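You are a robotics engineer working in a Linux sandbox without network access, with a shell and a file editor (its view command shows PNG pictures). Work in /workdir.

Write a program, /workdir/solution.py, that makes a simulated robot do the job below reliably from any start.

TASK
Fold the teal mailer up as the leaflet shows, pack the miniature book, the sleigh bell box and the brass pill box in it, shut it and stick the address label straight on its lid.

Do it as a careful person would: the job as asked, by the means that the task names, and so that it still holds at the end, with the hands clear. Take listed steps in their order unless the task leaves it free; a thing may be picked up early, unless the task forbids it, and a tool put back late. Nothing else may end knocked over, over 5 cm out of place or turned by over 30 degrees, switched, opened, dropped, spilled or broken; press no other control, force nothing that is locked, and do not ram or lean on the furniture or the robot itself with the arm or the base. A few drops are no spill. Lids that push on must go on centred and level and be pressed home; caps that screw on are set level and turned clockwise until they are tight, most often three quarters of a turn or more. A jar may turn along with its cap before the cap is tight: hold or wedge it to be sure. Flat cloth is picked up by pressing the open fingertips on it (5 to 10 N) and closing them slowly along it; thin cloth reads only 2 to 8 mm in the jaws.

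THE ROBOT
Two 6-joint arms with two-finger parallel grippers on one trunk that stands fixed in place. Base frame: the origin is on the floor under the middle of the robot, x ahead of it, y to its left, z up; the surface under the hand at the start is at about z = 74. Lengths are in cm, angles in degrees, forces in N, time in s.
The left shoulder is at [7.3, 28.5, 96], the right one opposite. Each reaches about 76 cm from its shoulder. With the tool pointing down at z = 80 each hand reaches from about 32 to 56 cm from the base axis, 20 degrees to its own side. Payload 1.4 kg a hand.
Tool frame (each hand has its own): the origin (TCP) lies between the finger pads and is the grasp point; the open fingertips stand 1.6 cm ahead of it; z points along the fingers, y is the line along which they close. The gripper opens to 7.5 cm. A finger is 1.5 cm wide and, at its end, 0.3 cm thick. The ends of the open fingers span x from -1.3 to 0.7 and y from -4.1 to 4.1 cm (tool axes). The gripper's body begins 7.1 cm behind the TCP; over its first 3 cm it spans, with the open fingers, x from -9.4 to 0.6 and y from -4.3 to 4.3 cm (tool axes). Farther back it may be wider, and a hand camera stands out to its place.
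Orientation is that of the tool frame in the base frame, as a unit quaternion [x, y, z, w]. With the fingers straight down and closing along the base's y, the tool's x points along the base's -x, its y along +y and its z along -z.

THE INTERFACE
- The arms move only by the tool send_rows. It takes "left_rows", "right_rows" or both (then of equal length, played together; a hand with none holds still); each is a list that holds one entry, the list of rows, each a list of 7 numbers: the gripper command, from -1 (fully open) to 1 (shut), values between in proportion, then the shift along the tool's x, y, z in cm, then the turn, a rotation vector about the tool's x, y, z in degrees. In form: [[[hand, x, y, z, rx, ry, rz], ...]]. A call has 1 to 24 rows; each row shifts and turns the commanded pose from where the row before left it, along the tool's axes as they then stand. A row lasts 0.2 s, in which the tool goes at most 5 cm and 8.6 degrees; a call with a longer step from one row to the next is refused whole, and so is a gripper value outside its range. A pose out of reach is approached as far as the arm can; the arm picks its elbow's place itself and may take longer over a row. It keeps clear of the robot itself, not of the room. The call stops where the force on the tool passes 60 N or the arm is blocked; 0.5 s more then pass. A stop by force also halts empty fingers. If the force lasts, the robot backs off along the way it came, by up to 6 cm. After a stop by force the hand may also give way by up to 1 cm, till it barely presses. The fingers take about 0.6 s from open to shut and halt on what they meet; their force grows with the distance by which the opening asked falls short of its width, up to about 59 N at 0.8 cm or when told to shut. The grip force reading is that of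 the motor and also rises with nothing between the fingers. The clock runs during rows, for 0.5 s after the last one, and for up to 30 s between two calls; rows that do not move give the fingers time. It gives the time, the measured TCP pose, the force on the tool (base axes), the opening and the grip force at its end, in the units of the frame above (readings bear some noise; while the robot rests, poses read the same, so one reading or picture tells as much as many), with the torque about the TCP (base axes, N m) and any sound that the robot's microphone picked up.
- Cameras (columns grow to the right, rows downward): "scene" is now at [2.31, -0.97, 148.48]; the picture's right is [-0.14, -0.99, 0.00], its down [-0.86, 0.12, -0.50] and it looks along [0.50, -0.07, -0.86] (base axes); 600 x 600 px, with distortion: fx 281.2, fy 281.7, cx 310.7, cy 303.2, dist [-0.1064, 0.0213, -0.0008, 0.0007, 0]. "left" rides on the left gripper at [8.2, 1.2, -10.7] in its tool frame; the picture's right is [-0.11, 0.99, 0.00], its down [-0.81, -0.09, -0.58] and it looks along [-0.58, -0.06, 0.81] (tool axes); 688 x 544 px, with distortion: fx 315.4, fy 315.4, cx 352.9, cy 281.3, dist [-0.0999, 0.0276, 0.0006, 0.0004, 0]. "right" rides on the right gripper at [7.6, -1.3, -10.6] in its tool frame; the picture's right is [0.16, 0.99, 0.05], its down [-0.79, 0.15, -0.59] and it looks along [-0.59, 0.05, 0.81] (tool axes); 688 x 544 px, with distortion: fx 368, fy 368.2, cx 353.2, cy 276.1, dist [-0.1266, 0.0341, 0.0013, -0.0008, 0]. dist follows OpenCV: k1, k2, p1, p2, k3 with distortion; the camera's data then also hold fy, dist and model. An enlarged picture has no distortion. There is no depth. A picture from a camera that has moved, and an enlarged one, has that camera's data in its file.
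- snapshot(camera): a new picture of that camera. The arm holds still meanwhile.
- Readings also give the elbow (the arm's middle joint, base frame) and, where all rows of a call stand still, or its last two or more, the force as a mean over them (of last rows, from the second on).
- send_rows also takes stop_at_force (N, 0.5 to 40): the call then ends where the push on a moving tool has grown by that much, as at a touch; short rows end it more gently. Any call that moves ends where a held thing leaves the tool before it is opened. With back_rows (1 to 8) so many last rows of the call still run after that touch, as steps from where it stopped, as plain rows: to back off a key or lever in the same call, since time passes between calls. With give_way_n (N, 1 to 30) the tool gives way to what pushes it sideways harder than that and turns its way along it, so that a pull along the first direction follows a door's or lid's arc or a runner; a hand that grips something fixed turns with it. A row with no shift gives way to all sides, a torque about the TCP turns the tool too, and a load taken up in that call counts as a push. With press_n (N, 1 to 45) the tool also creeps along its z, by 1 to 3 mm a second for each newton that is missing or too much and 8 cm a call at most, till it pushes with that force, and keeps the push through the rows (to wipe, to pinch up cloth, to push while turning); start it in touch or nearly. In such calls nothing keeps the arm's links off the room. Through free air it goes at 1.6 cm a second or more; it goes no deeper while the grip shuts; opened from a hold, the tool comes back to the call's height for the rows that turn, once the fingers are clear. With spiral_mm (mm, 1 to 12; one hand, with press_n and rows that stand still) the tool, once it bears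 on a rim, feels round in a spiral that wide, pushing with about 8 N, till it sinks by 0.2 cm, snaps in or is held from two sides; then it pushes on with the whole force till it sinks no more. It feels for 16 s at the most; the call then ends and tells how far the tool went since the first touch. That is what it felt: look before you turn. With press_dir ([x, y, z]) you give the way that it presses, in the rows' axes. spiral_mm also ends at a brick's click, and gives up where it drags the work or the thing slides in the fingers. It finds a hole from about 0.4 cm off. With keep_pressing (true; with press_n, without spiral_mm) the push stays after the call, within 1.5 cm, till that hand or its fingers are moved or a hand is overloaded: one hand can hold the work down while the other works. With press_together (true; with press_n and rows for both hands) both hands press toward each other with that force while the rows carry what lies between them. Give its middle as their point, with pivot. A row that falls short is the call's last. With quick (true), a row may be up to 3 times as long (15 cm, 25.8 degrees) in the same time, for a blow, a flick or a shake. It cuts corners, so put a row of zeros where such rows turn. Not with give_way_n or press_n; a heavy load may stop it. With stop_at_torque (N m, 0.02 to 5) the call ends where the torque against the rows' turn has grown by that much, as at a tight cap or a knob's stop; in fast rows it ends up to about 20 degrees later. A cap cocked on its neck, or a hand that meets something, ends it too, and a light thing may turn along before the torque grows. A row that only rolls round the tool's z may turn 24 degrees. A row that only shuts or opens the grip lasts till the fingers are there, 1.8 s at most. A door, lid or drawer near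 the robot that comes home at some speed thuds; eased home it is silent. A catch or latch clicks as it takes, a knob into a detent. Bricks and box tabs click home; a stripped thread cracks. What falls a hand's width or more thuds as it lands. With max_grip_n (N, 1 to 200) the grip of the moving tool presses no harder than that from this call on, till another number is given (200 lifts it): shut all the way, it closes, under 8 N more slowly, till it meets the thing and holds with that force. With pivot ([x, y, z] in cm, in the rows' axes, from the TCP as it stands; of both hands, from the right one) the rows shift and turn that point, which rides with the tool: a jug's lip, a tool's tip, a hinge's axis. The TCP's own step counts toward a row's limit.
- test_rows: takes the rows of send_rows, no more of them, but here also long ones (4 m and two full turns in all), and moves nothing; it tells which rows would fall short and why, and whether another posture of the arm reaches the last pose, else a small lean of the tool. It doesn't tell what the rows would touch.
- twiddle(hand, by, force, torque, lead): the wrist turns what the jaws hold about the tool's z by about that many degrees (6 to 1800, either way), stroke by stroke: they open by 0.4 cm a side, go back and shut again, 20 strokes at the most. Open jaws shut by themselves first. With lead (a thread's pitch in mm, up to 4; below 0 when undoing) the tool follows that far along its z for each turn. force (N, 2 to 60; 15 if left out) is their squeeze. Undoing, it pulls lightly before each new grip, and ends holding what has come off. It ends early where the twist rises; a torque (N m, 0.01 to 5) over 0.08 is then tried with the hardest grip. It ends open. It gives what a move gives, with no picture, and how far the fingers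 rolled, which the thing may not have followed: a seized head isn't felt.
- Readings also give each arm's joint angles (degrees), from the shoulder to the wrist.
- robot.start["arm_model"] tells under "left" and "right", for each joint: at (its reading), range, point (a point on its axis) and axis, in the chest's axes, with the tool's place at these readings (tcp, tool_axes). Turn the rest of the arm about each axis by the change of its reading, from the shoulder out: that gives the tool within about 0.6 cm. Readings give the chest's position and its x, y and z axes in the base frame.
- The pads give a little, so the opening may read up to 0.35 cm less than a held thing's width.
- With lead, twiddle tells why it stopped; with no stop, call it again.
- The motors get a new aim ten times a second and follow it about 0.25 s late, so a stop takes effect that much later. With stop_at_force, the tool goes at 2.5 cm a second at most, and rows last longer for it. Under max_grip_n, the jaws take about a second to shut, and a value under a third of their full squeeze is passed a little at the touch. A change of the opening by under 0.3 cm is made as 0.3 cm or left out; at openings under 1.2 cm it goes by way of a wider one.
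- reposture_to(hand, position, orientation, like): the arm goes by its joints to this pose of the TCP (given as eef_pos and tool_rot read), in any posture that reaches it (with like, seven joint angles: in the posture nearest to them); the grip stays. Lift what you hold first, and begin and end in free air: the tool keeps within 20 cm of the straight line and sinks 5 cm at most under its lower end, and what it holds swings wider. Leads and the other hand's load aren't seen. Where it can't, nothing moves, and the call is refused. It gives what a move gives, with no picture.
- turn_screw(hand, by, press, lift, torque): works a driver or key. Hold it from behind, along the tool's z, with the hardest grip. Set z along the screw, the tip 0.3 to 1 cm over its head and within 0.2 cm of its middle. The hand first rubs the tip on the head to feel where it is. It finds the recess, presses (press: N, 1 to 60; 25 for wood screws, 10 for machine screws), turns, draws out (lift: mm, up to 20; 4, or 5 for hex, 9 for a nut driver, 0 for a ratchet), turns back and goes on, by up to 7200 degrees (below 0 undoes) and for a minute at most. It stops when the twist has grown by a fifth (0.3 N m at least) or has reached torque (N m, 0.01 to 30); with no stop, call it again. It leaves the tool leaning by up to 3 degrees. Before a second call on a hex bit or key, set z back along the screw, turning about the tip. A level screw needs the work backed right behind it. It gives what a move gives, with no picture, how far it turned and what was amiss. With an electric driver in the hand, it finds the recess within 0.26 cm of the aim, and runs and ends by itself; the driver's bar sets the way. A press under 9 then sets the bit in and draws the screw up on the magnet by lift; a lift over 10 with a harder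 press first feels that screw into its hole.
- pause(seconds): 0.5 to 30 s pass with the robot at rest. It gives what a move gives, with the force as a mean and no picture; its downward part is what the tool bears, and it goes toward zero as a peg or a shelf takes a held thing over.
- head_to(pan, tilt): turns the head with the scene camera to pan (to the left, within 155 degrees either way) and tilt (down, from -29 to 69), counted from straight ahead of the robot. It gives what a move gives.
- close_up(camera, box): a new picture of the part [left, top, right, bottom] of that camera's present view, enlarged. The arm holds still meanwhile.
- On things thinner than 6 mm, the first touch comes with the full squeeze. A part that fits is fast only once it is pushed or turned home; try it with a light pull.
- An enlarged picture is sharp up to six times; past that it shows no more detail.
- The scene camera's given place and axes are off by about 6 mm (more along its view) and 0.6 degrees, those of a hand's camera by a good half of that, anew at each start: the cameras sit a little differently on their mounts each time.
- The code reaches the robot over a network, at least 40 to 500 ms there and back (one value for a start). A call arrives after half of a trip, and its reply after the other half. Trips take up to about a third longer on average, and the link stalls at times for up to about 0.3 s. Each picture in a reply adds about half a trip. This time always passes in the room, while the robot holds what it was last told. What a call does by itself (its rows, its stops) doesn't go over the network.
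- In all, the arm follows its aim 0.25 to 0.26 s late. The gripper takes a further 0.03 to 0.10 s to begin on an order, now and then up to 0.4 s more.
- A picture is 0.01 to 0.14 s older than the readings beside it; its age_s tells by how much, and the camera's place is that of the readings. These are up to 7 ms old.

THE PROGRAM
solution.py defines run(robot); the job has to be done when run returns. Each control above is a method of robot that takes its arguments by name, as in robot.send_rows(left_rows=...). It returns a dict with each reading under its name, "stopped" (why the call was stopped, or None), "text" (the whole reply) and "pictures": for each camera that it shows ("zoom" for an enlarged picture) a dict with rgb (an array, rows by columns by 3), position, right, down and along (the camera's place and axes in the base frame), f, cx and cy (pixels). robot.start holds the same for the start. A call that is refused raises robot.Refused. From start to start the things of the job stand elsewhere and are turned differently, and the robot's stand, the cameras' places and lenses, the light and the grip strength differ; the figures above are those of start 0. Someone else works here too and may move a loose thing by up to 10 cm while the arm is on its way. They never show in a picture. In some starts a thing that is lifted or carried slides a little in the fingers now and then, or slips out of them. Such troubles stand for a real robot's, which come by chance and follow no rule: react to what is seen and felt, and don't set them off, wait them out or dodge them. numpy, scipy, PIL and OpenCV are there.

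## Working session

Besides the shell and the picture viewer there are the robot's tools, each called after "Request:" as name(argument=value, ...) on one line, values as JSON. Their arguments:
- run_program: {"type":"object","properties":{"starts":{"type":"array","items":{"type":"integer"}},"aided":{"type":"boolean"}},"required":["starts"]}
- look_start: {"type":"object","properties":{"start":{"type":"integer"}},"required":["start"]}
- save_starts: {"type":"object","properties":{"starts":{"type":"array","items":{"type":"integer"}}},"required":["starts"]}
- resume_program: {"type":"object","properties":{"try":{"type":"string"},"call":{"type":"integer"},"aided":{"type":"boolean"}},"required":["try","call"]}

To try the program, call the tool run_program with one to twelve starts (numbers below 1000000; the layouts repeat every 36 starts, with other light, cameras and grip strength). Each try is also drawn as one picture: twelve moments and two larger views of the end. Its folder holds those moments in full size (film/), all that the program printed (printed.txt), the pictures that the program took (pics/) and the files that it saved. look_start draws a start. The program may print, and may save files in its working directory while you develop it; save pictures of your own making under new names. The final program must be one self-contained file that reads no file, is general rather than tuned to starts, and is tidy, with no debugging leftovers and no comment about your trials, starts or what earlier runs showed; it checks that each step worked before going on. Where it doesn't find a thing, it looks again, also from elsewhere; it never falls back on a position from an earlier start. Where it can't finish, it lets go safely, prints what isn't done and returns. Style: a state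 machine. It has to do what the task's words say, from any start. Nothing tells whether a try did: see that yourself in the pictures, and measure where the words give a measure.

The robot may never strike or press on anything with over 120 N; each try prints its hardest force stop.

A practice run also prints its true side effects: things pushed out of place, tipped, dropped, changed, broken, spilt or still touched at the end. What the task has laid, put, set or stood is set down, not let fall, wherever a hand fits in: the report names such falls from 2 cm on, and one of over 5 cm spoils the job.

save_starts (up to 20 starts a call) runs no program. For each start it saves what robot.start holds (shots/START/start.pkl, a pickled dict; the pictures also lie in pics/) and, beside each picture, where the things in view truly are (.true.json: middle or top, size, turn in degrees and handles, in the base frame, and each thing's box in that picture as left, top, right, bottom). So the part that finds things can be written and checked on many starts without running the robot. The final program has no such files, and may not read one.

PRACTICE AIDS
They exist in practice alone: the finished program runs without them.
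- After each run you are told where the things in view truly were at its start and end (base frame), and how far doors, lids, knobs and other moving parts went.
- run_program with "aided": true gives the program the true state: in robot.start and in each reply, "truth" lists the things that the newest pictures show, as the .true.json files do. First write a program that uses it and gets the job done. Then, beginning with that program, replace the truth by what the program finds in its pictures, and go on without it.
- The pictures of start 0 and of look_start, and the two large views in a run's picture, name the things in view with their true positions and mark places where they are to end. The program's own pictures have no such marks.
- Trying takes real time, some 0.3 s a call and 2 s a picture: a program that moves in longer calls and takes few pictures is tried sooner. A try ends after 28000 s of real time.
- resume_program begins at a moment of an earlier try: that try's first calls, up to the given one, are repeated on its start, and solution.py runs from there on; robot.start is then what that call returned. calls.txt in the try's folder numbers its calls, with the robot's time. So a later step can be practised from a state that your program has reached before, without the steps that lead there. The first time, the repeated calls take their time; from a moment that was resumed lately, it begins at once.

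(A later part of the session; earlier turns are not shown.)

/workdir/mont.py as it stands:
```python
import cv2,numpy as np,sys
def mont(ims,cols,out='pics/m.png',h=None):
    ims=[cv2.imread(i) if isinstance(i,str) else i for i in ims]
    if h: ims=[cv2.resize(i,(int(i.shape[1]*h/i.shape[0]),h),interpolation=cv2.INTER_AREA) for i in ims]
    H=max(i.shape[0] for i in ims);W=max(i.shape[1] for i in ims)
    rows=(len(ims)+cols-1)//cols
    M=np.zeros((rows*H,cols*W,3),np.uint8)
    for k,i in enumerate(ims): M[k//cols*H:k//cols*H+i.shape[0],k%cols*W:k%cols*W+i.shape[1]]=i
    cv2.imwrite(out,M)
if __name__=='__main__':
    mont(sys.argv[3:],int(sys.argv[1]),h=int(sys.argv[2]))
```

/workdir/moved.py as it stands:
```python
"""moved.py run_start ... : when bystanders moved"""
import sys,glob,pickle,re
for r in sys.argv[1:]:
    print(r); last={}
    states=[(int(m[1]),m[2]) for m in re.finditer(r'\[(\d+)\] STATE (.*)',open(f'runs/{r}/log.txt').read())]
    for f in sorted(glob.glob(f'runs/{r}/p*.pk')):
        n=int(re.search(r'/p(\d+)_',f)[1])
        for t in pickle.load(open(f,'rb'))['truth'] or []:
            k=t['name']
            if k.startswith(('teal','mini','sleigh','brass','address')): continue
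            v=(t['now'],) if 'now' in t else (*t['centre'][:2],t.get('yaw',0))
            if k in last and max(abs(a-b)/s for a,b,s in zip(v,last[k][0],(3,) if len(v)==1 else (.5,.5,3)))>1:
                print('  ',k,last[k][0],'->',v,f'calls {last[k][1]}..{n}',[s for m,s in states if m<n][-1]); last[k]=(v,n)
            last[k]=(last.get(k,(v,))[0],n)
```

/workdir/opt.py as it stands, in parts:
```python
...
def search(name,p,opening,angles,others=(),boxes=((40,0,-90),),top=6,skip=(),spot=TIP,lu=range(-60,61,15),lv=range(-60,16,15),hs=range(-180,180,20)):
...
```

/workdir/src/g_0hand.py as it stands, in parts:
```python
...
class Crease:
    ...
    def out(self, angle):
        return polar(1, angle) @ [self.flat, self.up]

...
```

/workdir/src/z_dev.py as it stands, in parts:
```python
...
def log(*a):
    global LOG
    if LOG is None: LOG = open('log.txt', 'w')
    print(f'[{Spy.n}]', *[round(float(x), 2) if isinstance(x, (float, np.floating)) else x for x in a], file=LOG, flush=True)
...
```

View /workdir/pics/m.png

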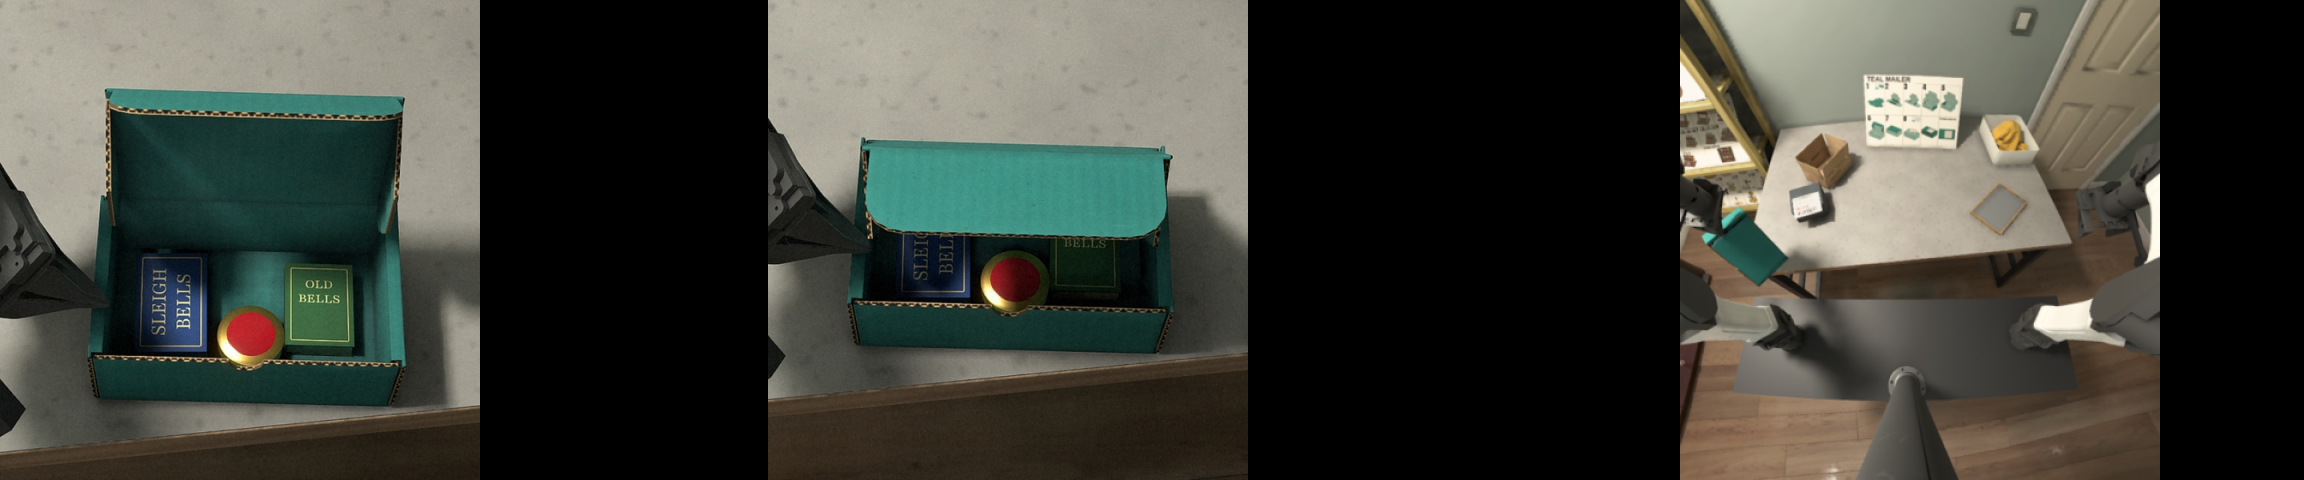

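```bash
cd /workdir && F='\] shut\|pin before\|sight\|miss\|tipshift'; ./ly 117_start26 236 372 170 | grep -v "$F" | head -42; echo; python3 moved.py 117_start26 117_start1 | cut -c1-200 | head; grep -h "\] way" runs/117_start{26,1}/log.txt | cut -c1-80
```

```text
[246] pinned | [2.6 -1.6 -0.6] [0. 0. -26.] 5.04
[250] ear 10 1.9 front=74 back=71 FEl=168 FEr=99 @40.1,-5.7,-84 | [-6.3 -4.4 1.5] [2.5 -0.8 -1.3] 0.0
[256] ear 35 -0.1 front=74 back=71 FEl=99 BEl=156 FEr=99 @40.1,-5.7,-84 | [-5.7 4.9 1.8] [0.7 0.8 -0.4] 0.0
[262] LOOK [40.9 -5.2] -83.8 front=74 back=71 FEl=100 BEl=93 547/591 back:2/15 @40.1,-5.7,-84
[263] STATE make room for the right side 
[274] STATE bend the right side up 
[275] LOOK [40.9 -2.1] -91.1 Or=-1 Tr=1 Ir=1 545/583 @40.1,-2.5,-91
[283] under front=70 back=71 FEl=99 FEr=99 @39.8,-2.1,-91 tilt5 | [22.1 -0.4 0.7] [-0.2 -0.3 0.7] 0.0
[286] bent front=74 back=70 FEl=99 Tr=6 Ir=6 FEr=99 Wr=4 @39.9,-1.8,-89 | [8.9 -0.1 10.6] [0.1 -0.9 1. ] 0.0
[291] LOOK [40.7 -1.8] -89.7 Or=40 Tr=6 Ir=-1 507/535 @40.0,-2.2,-90
[292] STATE roll the right side over 
[293] LOOK [40.7 -1.8] -89.8 FEl=100 BEl=92 FEr=100 BEr=92 509/535 @40.0,-2.2,-90
[294] LOOK [40.7 -1.8] -89.8 front=73 back=71 510/535 back:2/8 @40.0,-2.2,-90
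[298] pressed 17 0.0 front=82 back=80 FEl=99 BEl=98 @40.0,-2.1,-90 | [-7.6 -0. 5.6] [-0.7 -0. -15.9] 3.79
[301] LOOK [40.8 -1.7] -90.1 front=81 back=81 548/662 back:19/41 @40.0,-2.1,-90
[303] pressed 25 -0.2 back=86 FEl=98 BEl=97 @40.1,-2.1,-90 | [-7.8 -0.6 4.7] [-2. 0. -23.4] 2.83
[306] LOOK [40.9 -1.7] -89.9 front=86 back=86 504/617 back:19/47 @40.1,-2.1,-90
[311] rolling FEl=124 BEl=121 Or=66 Ir=19 FEr=99 Wr=-4 @39.9,-0.3,-92 | [8.6 -0.6 5.9] [-0.9 0.3 -4.1] 3.84
[313] 135 FEl=125 BEl=123 Or=70 Tr=57 Ir=59 FEr=99 Wr=-4 @40.9,0.6,-87 | [7.7 1.2 6.3] [-2.8 2. -10.4] 3.0
[315] low FEl=136 BEl=122 Or=70 Tr=60 Ir=56 FEr=99 Wr=-4 @42.5,1.9,-77 | [6.4 4.1 6.2] [-2.5 4.8 -20.2] 3.5
[317] squeezed FEl=136 BEl=122 Or=70 Tr=57 Ir=60 FEr=97 Wr=-4 @42.5,2.0,-77 | [6.7 4.3 6.4] [-1.3 4.6 -18.3] 2.09
[319] squeezed FEl=137 BEl=123 Tr=96 Ir=62 @42.3,2.0,-78 | [10. 1.5 2.1] [-2. -1.8 -3.3] 0.0
[319] TROUBLE ['first_side:1626', 'roll_side:1602'] a side wall does not roll over
[324] STATE make room for the right side 
[337] STATE bend the right side up 
[338] LOOK [43.1 -1.5] -90.0 Or=18 Tr=93 Ir=83 348/591 Or:20/46 Tr:0/18 Ir:11/35 @42.4,-1.9,-90
[346] under front=77 back=76 Ol=3 FEl=99 Or=21 Tr=53 Ir=34 @42.1,-1.6,-90 tilt5 | [21.7 -0.3 0.8] [0.9 -0.7 1.1] 0.0
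[349] bent front=80 back=76 FEl=99 Or=21 Tr=53 Ir=34 Wr=-4 @42.2,-1.9,-89 | [8.9 -0.4 10.7] [-0.3 -0. -0.4] 0.0
[354] LOOK [43. -1.5] -89.2 Or=18 Tr=103 Ir=74 373/630 Or:23/48 Tr:0/26 Ir:13/35 @42.3,-1.9,-90
[355] STATE fold the right ears in 
[356] LOOK [43. -1.5] -89.2 FEr=98 BEr=89 377/631 @42.3,-1.9,-90
[357] STATE fold the left ears in 
[358] LOOK [43. -1.5] -89.2 FEl=100 BEl=93 377/630 @42.3,-1.9,-90
[359] STATE make room for the right side 
[361] STATE bend the right side up 1
[362] LOOK [43. -1.5] -89.2 Or=18 Tr=94 Ir=83 376/624 Or:21/46 Tr:1/26 Ir:12/35 @42.3,-1.9,-90
[370] under front=76 back=75 Ol=3 FEl=99 Or=21 Tr=53 Ir=34 @42.1,-1.7,-89 tilt6 | [21.9 -0.5 1. ] [-0.5 0.1 -0.9] 0.0

117_start26
   mailing carton left flap (7.0,) -> (-1.8,) calls 238..262 fold the left ears in 
117_start1
   mailing carton left flap (7.0,) -> (-2.7,) calls 244..365 roll the right side over 
```

```bash
cd /workdir && cat > slide.py <<'E'
import sys,re,glob
for run in sys.argv[1:]:
  for d in sorted(glob.glob(f'runs/{run}_start*')):
    last=None; out=[]
    for l in open(d+'/log.txt'):
        l=re.sub(r' +',' ',l).replace('[ ','[')
        m=re.search(r'@([\d.]+),(-?[\d.]+),(-?\d+)',l)
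        if ' pressed ' in l: P=re.search(r'pressed (\d+).*\] \[(\S+)',l).groups()
        if ' pinned ' in l: P=('pin','')
        if m and ' rolling ' in l:
            g=lambda k:(re.search(k+r'=(\d+)',l) or [0,'~'])[1]
            out.append(f"{P[0]},{P[1]} dy{float(m[2])-last:+.1f} O{g('O[lr]')} T{g('T[lr]')} E{g('FEl')}")
        if m: last=float(m[2])
    print(d[5:].replace('_start','/'),' | '.join(out))
E
python3 slide.py 116 117; python3 mont.py 2 520 runs/117_start26/p303_s.jpg runs/117_start26/p311_s.jpg
```

```text
116/12 26,-2.4 dy+0.0 O76 T32 E109 | 24,-0.3 dy+0.0 O~ T29 E102 | 21,-1.1 dy+0.0 O~ T35 E102 | 23,-0.6 dy+0.0 O~ T35 E102
116/14 25,2.4 dy+0.0 O83 T~ E~ | pin, dy+0.0 O80 T~ E~
116/17 25,1.1 dy+0.0 O82 T~ E~ | pin, dy+0.0 O77 T~ E~
116/18 26,0.6 dy+0.0 O78 T~ E~ | pin, dy-0.1 O77 T66 E~
116/22 26,-1.4 dy+0.0 O83 T~ E98 | pin, dy-0.1 O83 T~ E~
116/23 26,1.5 dy+0.0 O80 T53 E~ | pin, dy-0.1 O74 T28 E101
116/24 26,1.2 dy+0.0 O76 T71 E98 | pin, dy-0.1 O74 T37 E98 | pin, dy-0.1 O~ T38 E~
116/26 24,-4.1 dy+0.8 O71 T79 E107 | 17,0.3 dy+0.0 O~ T75 E~ | pin, dy-1.1 O67 T97 E~ | pin, dy+0.1 O~ T74 E~
116/4 26,1.4 dy+0.0 O80 T64 E104 | pin, dy+0.1 O75 T42 E~
116/46 
116/61 25,1.1 dy+0.0 O82 T65 E~ | pin, dy+0.1 O74 T50 E~
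116/8 
117/1 26,1.1 dy+0.1 O81 T60 E106
117/12 25,-2.2 dy+0.0 O84 T12 E112
117/14 26,0.5 dy+0.0 O85 T~ E~
117/20 26,3. dy+0.0 O85 T~ E97
117/26 25,-2. dy+1.8 O66 T~ E124
117/27 26,1.8 dy+0.0 O82 T~ E111 | pin, dy-0.4 O84 T~ E~
117/28 25,-0.8 dy+0.0 O85 T~ E98 | pin, dy+0.0 O81 T~ E~
117/32 23,0.2 dy+0.1 O80 T~ E98 | pin, dy+0.1 O82 T81 E99
117/33 25,-1.8 dy+0.1 O82 T~ E107
117/34 26,1.6 dy+0.0 O82 T65 E~ | 17,-0.4 dy+0.0 O~ T~ E~ | 17,0.4 dy+0.0 O~ T~ E~
117/46 26,-1.6 dy+0.0 O77 T46 E103 | pin, dy+0.0 O75 T40 E102
117/8 26,-0.7 dy+0.1 O82 T67 E~ | pin, dy+0.1 O75 T59 E~
```

View /workdir/pics/m.png

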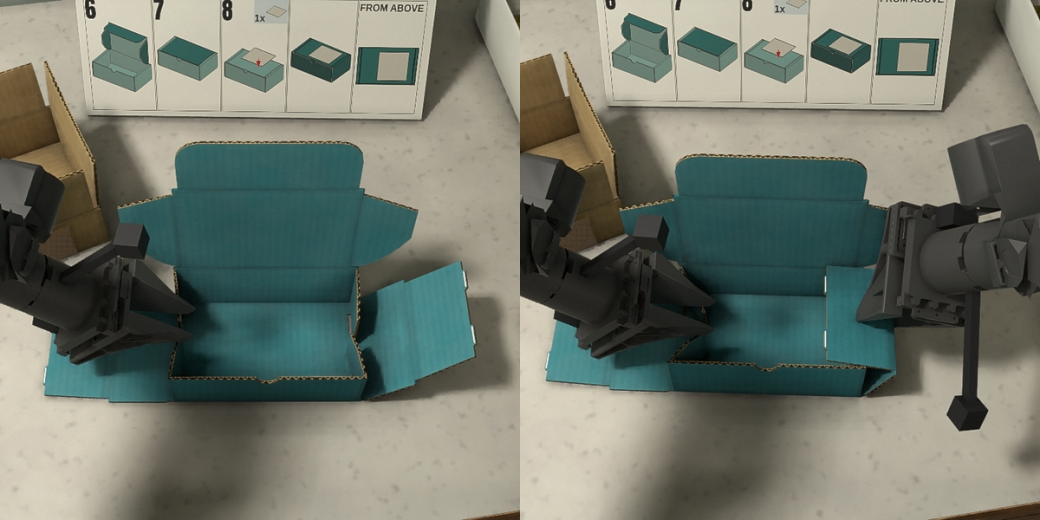

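```bash
cd /workdir && wc -l src/* && cat src/d_rig.py
```

```text
    46 src/a_base.py
    50 src/b_arm.py
   113 src/c_model.py
   299 src/d_rig.py
   382 src/e_vision.py
   182 src/f_job.py
   233 src/g_0hand.py
   353 src/g_fold.py
   114 src/h_pack.py
   145 src/i_lid.py
   156 src/j_label.py
    86 src/k_main.py
    12 src/y_try.py
    71 src/z_dev.py
  2242 total


class Trouble(Exception):
    """A step of the job cannot be carried out."""


OPEN = 7.5
FRICTION_LAG = np.array([0.14, 0.33, 0.27, 0.2, 0.3, 0.3])
JOINT_STIFFNESS = np.array([78.0, 78.0, 78.0, 11.0, 11.0, 11.0])
TIP, FLANK, PALM = np.array([(0.1, 0.0, 1.6), (-1.6, 0.0, 0.9), (0.6, 0.0, -7.1)])
MID_POSTURE = np.array([0.0, 30.0, 100.0, 35.0, 0.0, 0.0])
# Spreads of an arm's errors: joint zeros, gains and bends, swivel play, link lengths, base, camera aim.
ARM_SPREAD = np.repeat([2.5, 0.25, 0.2, 0.15, 0.23, 0.9, 0.8, 0.3], [6, 6, 6, 1, 4, 3, 3, 3])


def twist(x, centre=np.zeros(3)):
    return pose(p=x[:3]) @ about(centre, x[3:], 1.0)


def block(xs, ys, zs):
    return np.array(list(product(xs, ys, zs)), float)


def between(A, B, share):
    return pose(A[:3, :3] @ turn(rotvec(inv(A) @ B), share), A[:3, 3] + share * (B[:3, 3] - A[:3, 3]))


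def apart(A, B):
    return np.linalg.norm(A[:3, 3] - B[:3, 3]), np.linalg.norm(rotvec(inv(A) @ B))


class Boxes:
    """Obstacles, each given by a frame and the corners that it bounds."""

    def __init__(self, boxes):
        self.frames = np.array([inv(frame) for frame, _ in boxes])
        self.low, self.high = (np.array([[bound(corners, 0)] for _, corners in boxes]) for bound in (np.min, np.max))

    def gaps(self, points):
        """Each point's distance from the nearest box, negative inside."""
        local = points @ self.frames[:, :3, :3].transpose(0, 2, 1) + self.frames[:, None, :3, 3]
        beyond = np.maximum(self.low - local, local - self.high)
        return (np.linalg.norm(np.maximum(beyond, 0), axis=2) + np.minimum(beyond.max(2), 0)).min(0)


CHEST = Boxes([(np.eye(4), block((-12, 15), (-42, 42), (79, 84))), (np.eye(4), block((-12, 10), (-7, 7), (84, 150))),
               *((pose(p=(6, y, 84)), block((-5, 5), (-5, 5), (0, 16))) for y in (-30, 30))])
# Shifts of the hand at the start and at the end of a swing.
DETOURS = sorted(product((0 * Z, 8 * Z, 15 * Z, 8 * X, 8 * Z - 7 * X), repeat=2), key=lambda pair: np.abs(pair).sum())

# A hand's pose, its opening (None keeps it) and the force in newtons that its fingertips exert there.
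Station = namedtuple("Station", "pose opening push", defaults=(None, (0.0, 0.0, 0.0)))


class Arm:
    """An arm's readings and command, and the calibration that links them to the hand's true pose."""

    def __init__(self, start, name):
        self.name, self.side = name, 1 if name == "right" else -1
        self.kinematics = Kinematics(start, name)
        self.read(start)
        self.command, self.grip, self.adrift = self.reading, self.opening, True
        self.given_mount = inv(self.reading) @ Picture(start["pictures"][name]).T
        self.camera_at = self.given_mount[:3, 3]
        self.errors, self.lead = np.zeros(len(ARM_SPREAD)), np.zeros(6)
        self.sightings = []
        self.aim, self.push = self.pose(), np.zeros(3)

    def read(self, reply):
        self.reading = pose(Rotation.from_quat(reply[self.name + "_tool_rot"]).as_matrix(),
                            reply[self.name + "_eef_pos"])
        self.opening = reply[self.name + "_opening"]
        self.force = np.array(reply[self.name + "_contact_force"])

    def mount(self):
        return pose(self.given_mount[:3, :3] @ turn(self.errors[29:], 1.0), self.camera_at)

    def model(self, q, play, slopes=False):
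        """The true tool pose at these joint readings, and if asked how it changes with the errors."""
        e = self.errors
        swing = (q - MID_POSTURE - [35 * self.side, 0, 0, 0, 0, 0]) / [50, 50, 50, 50, 50, 80]
        T, points, axes = self.kinematics.chain(
            q + e[:6] + e[6:12] * swing + e[12:18] * swing ** 2 + np.eye(6)[0] * e[18] * play)
        links = np.diff(points[:5], axis=0) / self.kinematics.lengths[:, None]
        T = twist(e[23:29], points[0]) @ pose(p=e[19:23] @ links) @ T
        if not slopes:
            return T
        camera = T @ self.mount()
        joints = np.c_[np.radians(np.cross(axes, camera[:3, 3] - points)), axes]
        base = np.c_[np.radians(np.cross(np.eye(3), camera[:3, 3] - points[0])), np.eye(3)]
        return T, np.vstack([joints, joints * swing[:, None], joints * swing[:, None] ** 2, joints[0] * play,
                             np.c_[links, 0 * links], np.eye(6)[:3], base,
                             np.c_[np.zeros((3, 3)), camera[:3, :3].T]]).T

    def play(self):
        return self.lead[0] / FRICTION_LAG[0]

    def at(self, q):
        return self.model(q, self.play())

    def pose(self):
        return self.at(self.kinematics.solve(self.reading)[0])

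    def joints_for(self, T):
        """The joint readings at which the hand truly has this pose, and their spare range."""
        q, spare = self.kinematics.solve(T)
        for _ in range(3):
            q, spare = self.kinematics.solve(self.kinematics.chain(q + self.errors[:6])[0]
                                             @ inv(self.model(q, self.play())) @ T, self.errors[:6])
        return q, spare

    def within_reach(self, T, spot=TIP, spare=3.0, most=20):
        """The pose, leaned toward the shoulder and rolled about a spot of the hand as far as the joints need."""
        point = apply(T, spot)
        axis = unit(np.cross(point - self.kinematics.base, Z))
        for lean in range(most):
            option = about(point, axis, lean) @ T
            q, left = self.joints_for(option)
            excess = abs(q[5]) + spare + 0.5 - self.kinematics.range[5, 1]
            if 0 < excess < 15:
                option = option @ about(spot, Z, -excess * np.sign(q[5]))
                left = self.joints_for(option)[1]
            if left >= spare:
                return option
        return T

    def give(self, q, spot=TIP):
        """By how many degrees each joint yields to a newton at a spot of the hand, along each axis."""
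        T, points, axes = self.kinematics.chain(q)
        return np.degrees(np.cross(axes, apply(T, spot) - points) / 100 / JOINT_STIFFNESS[:, None])

    def pushing(self):
        """The force that the fingertips exert, from how far the joints lag behind their command."""
        q, wanted = (self.kinematics.solve(T)[0] for T in (self.reading, self.command))
        return np.linalg.lstsq(self.give(q), wanted - self.lead - q, rcond=None)[0]

    def solids(self):
        """Convex hulls around the arm; the first five, the gripper, show in its own camera."""
        T, half = self.pose(), self.opening / 2
        parts = [block((-9.7, 0.9), (-4.6, 4.6), (-10.5, -6.8))]
        for s in (-1, 1):
            parts += [np.vstack([block((-0.6, 0.8), (half - 0.15, half + 0.45), (1.75,)),
                                 block((-6.5, 0.9), (half - 0.15, half + 2.2), (-4.4,))]) * [1, s, 1],
                      block((-9.6, 0.9), (half - 0.15, half + 2.4), (-7, -4.2)) * [1, s, 1]]
        parts += [block((-8, -1), (-3.5, 3.5), (-20, -10)),
                  np.vstack([block((-1, 0), (-1.2, 1.2), (-13, -10)),
                             self.camera_at + block((-2, 3), (-2.3, 2.3), (-3.5, 1))])]
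        joints, cube = self.kinematics.chain(self.kinematics.solve(T)[0])[1], block(*[(-4, 4)] * 3)
        return [apply(T, part) for part in parts] + [np.vstack([a + cube, b + cube])
                                                     for a, b in zip(joints[1:4], joints[2:5])]

    def gaps(self, q, opening, obstacles):
        """About how many cm a posture keeps from the joints' ends, and each part from the chest and obstacles."""
        def balls(T, joints):
            return np.vstack([joints[2:5], (joints[2] + joints[3]) / 2, apply(T, parts)])

        parts = np.vstack([self.camera_at, block((-8, -4.4, -1), (-3.5, 3.5), (-8,)),
                           *(block((x,), (-opening / 2, opening / 2), (z,)) for x, z in ((-1.5, -3), (0, 1)))])
        radii = np.repeat([4, 2, 0.6], [4, 9, 2])
        true = balls(self.at(q), self.kinematics.chain(q + self.errors[:6])[1])
        chest = np.minimum(CHEST.gaps(true), CHEST.gaps(balls(*self.kinematics.chain(q)[:2]))) - 1.5
        nearest = np.minimum(obstacles.gaps(true), chest)
        return np.r_[((self.kinematics.range - q[:, None]) * [-1, 1]).min() / 3, nearest - radii]

    def room(self, T, obstacles):
        """The least of those gaps at a pose, the fingers' apart."""
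        q, spare = self.joints_for(T)
        return min(spare / 3, self.gaps(q, OPEN, obstacles)[:-4].min())

    def camera_room(self, station):
        """How far the camera keeps from the chest in the pose that is commanded to get a station's push."""
        q = self.joints_for(station.pose)[0]
        return CHEST.gaps(apply(self.kinematics.chain(q + self.give(q) @ station.push)[0], [self.camera_at]))[0] - 4

    def way(self, end, opening, obstacles, speed):
        """Postures, a row apart, that lead to an end posture directly or else by the freest detour."""
        start, best = self.joints_for(self.aim)[0], None
        wanted = np.minimum(np.minimum(self.gaps(start, opening, obstacles), self.gaps(end, opening, obstacles)), 2.5)
        for first, last in DETOURS:
            marks = [start, *(self.joints_for(pose(p=shift) @ self.at(q))[0]
                              for shift, q in ((first, start), (last, end)) if np.any(shift)), end]
            postures = []
            for a, b in zip(marks, marks[1:]):
                poses = [self.at(q) for q in np.linspace(a, b, 5)]
                rows = 4 * max(max(np.divide(apart(A, B), (0.2 * speed, 7.6))) for A, B in zip(poses, poses[1:]))
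                postures += [*np.linspace(a, b, max(1, math.ceil(rows)) + 1)[1:]]
            lack = max((wanted - self.gaps(q, opening, obstacles)).max() for q in postures)
            if best is None or lack < best[0] - 0.3:
                best = lack, postures
            if best[0] < 0.6:
                break
        log('way', self.name, best[0], first, last) if best[0] > .6 else 0
        return best[1]

    def calibrate(self):
        """Fits the errors to the camera poses that were measured against the mailer."""
        for _ in range(5):
            H, g = np.diag(ARM_SPREAD ** -2.0), -self.errors / ARM_SPREAD ** 2
            for q, play, seen, spread in self.sightings:
                T, J = self.model(q, play, slopes=True)
                camera = T @ self.mount()
                miss = np.r_[seen[:3, 3] - camera[:3, 3], rotvec(seen @ inv(camera))]
                weight = np.linalg.inv(spread + 0.08 ** 2 * np.eye(6))
                H, g = H + J.T @ weight @ J, g + J.T @ weight @ miss
            self.errors = self.errors + np.linalg.solve(H, g)


class Rig:
    """Moves the hands along paths of true poses and takes pictures."""

    def __init__(self, robot):
        self.robot = robot
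        self.left, self.right = (Arm(robot.start, name) for name in HANDS)
        self.arms = {-1: self.left, 1: self.right}
        self.scene_mount = np.eye(4)
        self.clicks = 0

    def take(self, reply):
        for arm in self.arms.values():
            arm.read(reply)
        self.clicks += reply["text"].count("click")
        return reply

    def wait(self, seconds=0.5):
        self.take(self.robot.pause(seconds=seconds))

    def move(self, paths, speed=10.0, bearing=TIP, **options):
        """Leads hands through their stations or plain poses, all in step; bearing is the spot that pushes."""
        tracks = {arm: [Station(arm.aim, arm.grip, arm.push)] for arm in paths}
        for stations in zip(*paths.values()):
            legs = {}
            for arm, station in zip(paths, stations):
                start, (T, opening, push) = tracks[arm][-1], station if isinstance(station, tuple) else Station(station)
                legs[arm] = (start, Station(T, start.opening if opening is None else opening, np.array(push, float)))
            rows = max(max(np.divide((*apart(a.pose, b.pose), np.linalg.norm(a.push - b.push)),
                                     (0.2 * speed, min(7.0, 2.5 + 0.5 * speed), 2.5))) for a, b in legs.values())
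            rows = max(1, math.ceil(rows - 0.02))
            for arm, (a, b) in legs.items():
                tracks[arm] += [Station(between(a.pose, b.pose, share), a.opening + share * (b.opening - a.opening),
                                        a.push + share * (b.push - a.push)) for share in np.arange(1, rows + 1) / rows]
        return self.follow({arm: track[1:] for arm, track in tracks.items()}, bearing, **options)

    def follow(self, tracks, bearing=TIP, **options):
        tracks = {arm: [Station(arm.within_reach(T), *rest) for T, *rest in track] for arm, track in tracks.items()}
        joints = {arm: [arm.joints_for(T) for T, _, _ in [Station(arm.aim)] + track] for arm, track in tracks.items()}
        for arm, postures in joints.items():
            worst = min(postures[1:], key=lambda posture: posture[1])
            if worst[1] < 0.5:
                raise Trouble(f"the {arm.name} hand cannot reach along its path (joints {worst[0].round()})")
        first = 0
        while first < len(next(iter(tracks.values()))):
            rows = {arm.name + "_rows": [[self.row(arm, track[k], joints[arm][k][0], joints[arm][k + 1][0], bearing)
                                          for k in range(first, min(first + 24, len(track)))]]
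                    for arm, track in tracks.items()}
            reply = self.take(self.robot.send_rows(**rows, **options))
            let_go = re.search(r"row (\d+).*held thing left", reply["text"])
            first += int(let_go[1]) if let_go else 24
            if reply["stopped"] or "out of reach" in reply["text"]:
                for arm in tracks:
                    arm.command, arm.adrift = arm.reading, True
                    if not let_go:
                        arm.aim, arm.push = arm.pose(), np.zeros(3)
                if not let_go:
                    raise Trouble(f"a move was cut short ({reply['stopped'] or 'out of reach'})")

    def anchor(self, arm):
        """Gives a resting arm its commanded pose anew, since a stopped call leaves that pose in doubt."""
        self.take(self.robot.reposture_to(hand=arm.name, position=arm.command[:3, 3].tolist(),
                                          orientation=Rotation.from_matrix(arm.command[:3, :3]).as_quat().tolist()))
        arm.adrift = False

    @staticmethod
    def row(arm, station, before, after, bearing):
        """The row for one step; each joint's command leads by what friction and the push hold it back."""
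        arm.aim, arm.grip, arm.push = station
        arm.lead = np.clip(arm.lead + after - before, -FRICTION_LAG, FRICTION_LAG)
        command = arm.kinematics.chain(after + arm.lead + arm.give(after, bearing) @ arm.push)[0]
        step = inv(arm.command) @ command
        shift, spin = step[:3, 3], rotvec(step)
        share = 1 / max(1.0, np.linalg.norm(shift) / 4.9, np.linalg.norm(spin) / 8.5)
        arm.command = arm.command @ pose(turn(spin, share), shift * share)
        return [float(v) for v in (np.clip(1 - 2 * arm.grip / OPEN, -1, 1), *shift * share, *spin * share)]

    def picture(self, arm=None, box=None):
        """A picture from a hand's camera or the head's, with the camera's calibrated pose."""
        name = arm.name if arm else "scene"
        if box is None:
            picture = Picture(self.robot.snapshot(camera=name)["pictures"][name])
        else:
            picture = Picture(self.robot.close_up(camera=name, box=[int(v) for v in box])["pictures"]["zoom"])
        picture.arm = arm
        if arm:
            arm.reading = picture.T @ inv(arm.given_mount)
            picture.T = arm.pose() @ arm.mount()
        else:
            picture.T = picture.T @ self.scene_mount
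        for other in self.arms.values():
            picture.hide(other.solids()[:5] if other is arm else other.solids())
        return picture
```

```bash
cd /workdir && cat src/g_0hand.py
```

```text
def sided(side, outward, back, heading=90.0):
    """A hand's orientation in the mailer's frame, given for the right hand and mirrored for the left."""
    return hand((side * outward, back), 90 + side * (heading - 90))


def pointing(wrist, bulge):
    """The orientation with the wrist in one direction from the fingertips and the bulge toward another."""
    z = -unit(wrist)
    x = -unit(bulge - z * (z @ bulge))
    return np.c_[x, np.cross(z, x), z]


def fingertip(R, toward, opening):
    """The inner corner of the finger that lies farther along a direction."""
    return TIP + np.sign(R[:, 1] @ toward) * opening / 2 * Y


class Crease:
    """Places and directions about one panel's crease, in the mailer's frame."""

    def __init__(self, name, angles, along):
        parent, point, outward, _ = PANELS[name]
        place = folded(angles)[parent]
        self.centre = apply(place, np.array([*point, CARD / 2]) + along * np.abs(np.cross(outward, Z)))
        self.flat, self.up = place[:3, :3] @ outward, place[:3, 2]

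    def out(self, angle):
        return polar(1, angle) @ [self.flat, self.up]

    def at(self, angle, radius, lift=0.0):
        return self.centre + radius * self.out(angle) + lift * self.out(angle + 90)


def flipped(room):
    return [(-x, *rest) for x, *rest in room]


# Free space that the hands need beside the mailer, as balls (x, y, z, radius) in its frame.
ROOM_FOR_BACK = [(-25, y, 4, 1.5) for y in (-5, 4)] + [(-34, 0, 10.4, 2.8), (-32, -3, 18, 5), (23, 7, 4.5, 2.6)]
ROOM_FOR_EARS = [(-24, y, 7, 4) for y in (-14, -6, 6, 11)] + [(-19, 11, 9, 4)]
ROOM_FOR_FLAP = [(26, y, 1, 1.2) for y in (-2, 2)] + [(32, y, 7, 3.7) for y in (-12, -6, 0, 8)] + [(-24, 4, 15, 4.5)]
ROOM_FOR_PACKING = [(19, y, 1, 3) for y in (-6, 0, 6, 12)]
ROOM_FOR_LID = [(-27, y, 12.5, 3) for y in (2, 8, 14)] + [(-16, y, 3, 3) for y in (-6, 0, 6)]
# Nooks in the blank's edge that take a fingertip: x, y, z and the direction in which each opens.
NOOKS = {s: [(s * x, y, 0, 90 + s * (way - 90)) for x, y, way in
             ((15.7, -6.85, -45), (11.2, 12.65, 22), (15.7, 6.85, 45), (9.5, 23.5, 37))] for s in (-1, 1)}
NOOK_PAIRS = [(NOOKS[-1][1], NOOKS[1][1])] + [(NOOKS[s][0], other) for s in (-1, 1) for other in NOOKS[-s][1:]]


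class Handling(Bench):
    """Ways to hold the mailer and to move it about."""

    def station(self, point, R, opening=None, push=(0, 0, 0), spot=TIP):
        """A station that is given in the mailer's frame."""
        return Station(self.mailer.T @ tip_at(point, R, spot), opening, self.mailer.T[:3, :3] @ push)

    def pin(self, arm, point, R, opening=0.0, force=26.0):
        """Presses the mailer onto the table with a hand's fingertips."""
        point = np.array([*point, CARD][:3])
        R = max((turn(X, -lean) @ R for lean in range(0, 16, 3)),
                key=lambda R: min(arm.camera_room(self.station(point, R, push=-force * Z)), 1.2))
        for _ in range(3):
            place = self.mailer.T
            self.swing({arm: self.station(point + 6 * Z - 4 * R[:, 2], R, opening)})
            self.look(slide=1.0)
            if apart(place, self.mailer.T)[0] < 1.5:
                break
        self.sight(arm)
        self.rig.move({arm: [self.station(point + 1.5 * Z, R)]})
        self.rig.move({arm: [self.station(point - 0.5 * Z, R)]}, 3)
        for load in (8, force):
            self.feel(f'pin before {load}', arm)
            self.rig.move({arm: [self.station(point - 0.65 * Z, R, push=-load * Z)]}, 4)
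            if apart(arm.pose() @ pose(p=TIP), arm.aim @ pose(p=TIP))[0] > 2.2:
                raise Trouble("the fingertips slip off the mailer")
        self.feel('pinned', arm)

    def withdraw(self, *sides):
        """Takes hands to rest one after the other, first lifting one that pins the mailer."""
        for arm in map(self.arms.get, sides):
            if arm.push[2] < 0:
                self.rig.move({arm: [pose(p=shift) @ arm.aim for shift in (0.6 * Z, 2 * Z, 7 * Z - 4 * arm.aim[:3, 2])]})
            self.rest(arm)

    def shut(self, arm, stations, force, speed=10.0):
        """Shuts a hand along stations with a limited force; gives the opening once the fingers stand still."""
        self.rig.move({arm: stations + stations[-1:] * 4}, speed, max_grip_n=force)
        for _ in range(4):
            before = arm.opening
            self.rig.move({arm: stations[-1:] * 3})
            log('shut', before, arm.opening)
            if before - arm.opening < 0.06:
                break
        return arm.opening

    def work(self, arm, stations, speed):
        """Moves one hand while the other, which pins the mailer, leans against half of its push."""
        other = self.arms[-arm.side]
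        braces = [Station(other.aim, None, np.r_[-0.5 * np.asarray(push)[:2], other.push[2]]) for _, _, push in stations]
        self.rig.move({arm: stations, other: braces}, speed)

    def steer(self, arm, stations, speed, lowest=0.0):
        """Works along stations down to a height, adding to each push most of what held the hand back before."""
        extra = np.zeros(3)
        for T, opening, push in stations:
            self.work(arm, [Station(T, opening, push + extra)], speed)
            self.peek(f'steer {(arm.pose() - arm.aim)[:3, 3].round(1)}', arm)
            if arm.pose()[2, 3] < lowest:
                break
            extra = np.clip(extra + 0.7 * (arm.pushing() - arm.push), -5, 5)

    def clearance(self, room):
        """A function that tells for a place by how much the mailer and the room beside it run into things."""
        places = np.array([*folded(self.mailer.angles).values()])
        rim = [(*apply(places[k], point), 1.8) for point, k in zip(RIM[::5], RIM_PANEL[::5]) if math.hypot(*point[:2]) > 10]
        balls = np.array(rim + list(room))
        weights = np.repeat([2.0, 1.0], [len(rim), len(room)])
        pillars = [(Boxes([(frame, np.vstack([corners + 99 * Z, corners - 99 * Z]))]),
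                    apply(frame, corners)[:, 2].max() - self.table) for frame, corners in self.fixtures.values()]

        def crowding(T):
            overlap = weights * np.max([np.minimum(balls[:, 3] - pillar.gaps(apply(T, balls[:, :3])), 4 * (top + balls[:, 3] - balls[:, 2]))
                              for pillar, top in pillars], axis=0)
            return sum(part.max(initial=0) ** 2 for part in (overlap[balls[:, 0] > 0], overlap[balls[:, 0] <= 0]))

        return crowding

    def best_place(self, ideal, room, yaws=(0,), nearer=0.0):
        """The place near an ideal one that leaves the most room."""
        crowding = self.clearance(room)

        def shifted(x, y, yaw):
            return twist([x, y, 0, 0, 0, yaw], ideal[:3, 3]) @ ideal

        return shifted(*min(product((-nearer, 0, 1, 2, 3), range(-20, 23), yaws),
                            key=lambda move: crowding(shifted(*move)) + np.square(np.divide(move, (3, 18, 6))).sum()))

    def plan_drag(self, goal, pairs):
        """Chooses a pair of holds, and for each hand the most upright orientation that has room."""
        places = [self.mailer.T, goal]
        obstacles, halfway = [self.obstacles(place=place) for place in places], between(*places, 0.5)

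        def hooks(arm, hold, line):
            swivel = math.degrees(math.atan2(*(apply(halfway, hold[:3]) - arm.kinematics.base)[1::-1]))
            for heading, lean in product(range(-90, 91, 30), (-12, 0, 8, 16, 24, 32)):
                R = turn(Z, swivel) @ hand((-lean, 0), heading)
                merit = min(1.5, np.linalg.norm(line) / 2 - np.abs(unit(line) @ R) @ (10.7, 4, 0))
                if merit > 0:
                    merit = min(merit, *(arm.room(tip_at(apply(place, hold[:3] + lift * Z), R), around)
                                         for place, around in zip(places, obstacles) for lift in (0, 5)))
                    yield merit - 0.03 * abs(lean) - 0.2 * abs(unit(line) @ R[:, 0]), (hold, R)

        plans = []
        for rank, pair in enumerate(pairs):
            holds = sorted(np.array(pair), key=lambda hold: -apply(halfway, hold[:3])[1])
            line = halfway[:3, :3] @ (holds[0] - holds[1])[:3]
            if unit(line)[1] > 0.55:
                merits, chosen = zip(*(max(hooks(arm, hold, line), key=lambda found: found[0])
                                       for arm, hold in zip(self.arms.values(), holds)))
                plans.append((min(merits) + unit(line)[1] - 0.3 * (rank > 0), dict(zip(self.arms.values(), chosen))))
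        if not plans:
            raise Trouble("the mailer offers no hold for both hands")
        log('plan', *[(round(float(m), 1), *[(*h[:2].tolist(), round(math.degrees(math.acos(-R[2, 2] * .999999)))) for h, R in p.values()]) for m, p in sorted(plans, key=lambda p: -p[0])[:1]])
        return max(plans, key=lambda plan: plan[0])[1]

    def drag(self, goal, pairs, squeeze=0.0):
        """Slides the mailer to a place between both hands' fingertips, which skim the table without rubbing on it."""
        start, hooks = self.mailer.T, self.plan_drag(goal, pairs)
        lifts = dict.fromkeys(hooks, 0.0)

        def on(arm, share, out=0.0, lift=0.0, down=0.0):
            (hold, R), T = hooks[arm], between(start, goal, share)
            outward, lowest = T[:3, :3] @ turn(Z, hold[3]) @ X, TIP - np.clip(3 * R[2], -1, 1) * (0.4, 0.2, 0)
            return Station(tip_at(apply(T, hold[:3]) + out * outward + (lift + lifts[arm]) * Z, R, lowest),
                           0.0, -down * Z - squeeze * (out == 0) * outward)

        def both(steps, speed):
            self.rig.move({arm: [on(arm, *step) for step in steps] for arm in hooks}, speed)

        self.swing({arm: on(arm, 0, 1.5, 6) for arm in hooks})
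        both([(0, 1.5, 1.2)], 10)
        both([(0, 1.5, 0), (0, 1.5, -0.4, 1.0)], 2)
        levels = {arm: arm.pose()[2, 3] + 0.05 for arm in hooks}
        lifts.update({arm: levels[arm] - on(arm, 0).pose[2, 3] for arm in hooks})
        log('touch', np.array([*lifts.values()]))
        travel = 0.1 + max(apart(on(arm, 0).pose, on(arm, 1).pose)[0] for arm in hooks)
        shares = np.linspace(0, 1 + 0.3 / travel, math.ceil(travel / 1.5) + 1)
        for step in [(0, 1.5), *zip(shares), (shares[-1],)]:
            both([step], 3)
            log('skim', *[np.r_[(arm.pose() - arm.aim)[:2, 3], arm.pose()[2, 3] - levels[arm], lifts[arm]] for arm in hooks])
            for arm in hooks:
                height = arm.pose()[2, 3] - levels[arm]
                if np.linalg.norm((arm.aim - arm.pose())[:2, 3]) > 0.7:
                    lifts[arm] += 0.1
                    levels[arm] += max(height, 0)
                elif height > 0.13:
                    lifts[arm] -= height - 0.07
        both([(1, 0.6), (1, 1.0, 1.0)], 3)
        both([(1, 1.5, 7)], 12)
        self.mailer.T = goal
        self.rest(*hooks)
        self.look(slide=3)
        log('dragged', goal[:2, 3], rotvec(goal)[2], truth_text())

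    def work_place(self, nearest, span, room):
        """A place nearby, within a span from right to left if it can be, where the mailer faces the robot."""
        self.look()
        x, y = np.clip(apply(self.mailer.T, 5 * Y)[:2] - (5, 0), (nearest, span[0]), (43, span[1]))
        goal = self.best_place(pose(turn(Z, -90), (x, y, self.table)), room, range(-9, 10, 3), x - nearest)
        log('goal', goal[:2, 3], rotvec(goal)[2])
        return goal

    def lies_at(self, goal, slack=1.0):
        return np.divide(apart(self.mailer.T, goal), (1.3, 3.5)).max() < slack

    def place_blank(self):
        """Turns the blank to face the robot, stroke by stroke, and slides it to where it has room."""
        if self.mailer.angles["front"] > 60:
            return self.slide_box((-3, 5), ROOM_FOR_BACK)
        goal, slack = self.work_place(39.5, (-3, 5), ROOM_FOR_BACK), 1.0
        for _ in range(8):
            if self.lies_at(goal, slack):
                return True
            step, askew = goal, apart(self.mailer.T, goal)[1]
            if askew > 40:
                middle = pose(p=5 * Y)
                step = self.best_place(between(self.mailer.T @ middle, goal @ middle, 1 / math.ceil(askew / 40)) @ inv(middle), [])
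            elif self.lies_at(goal, 4):
                slack += 0.5
            self.drag(step, NOOK_PAIRS)
        return False
```

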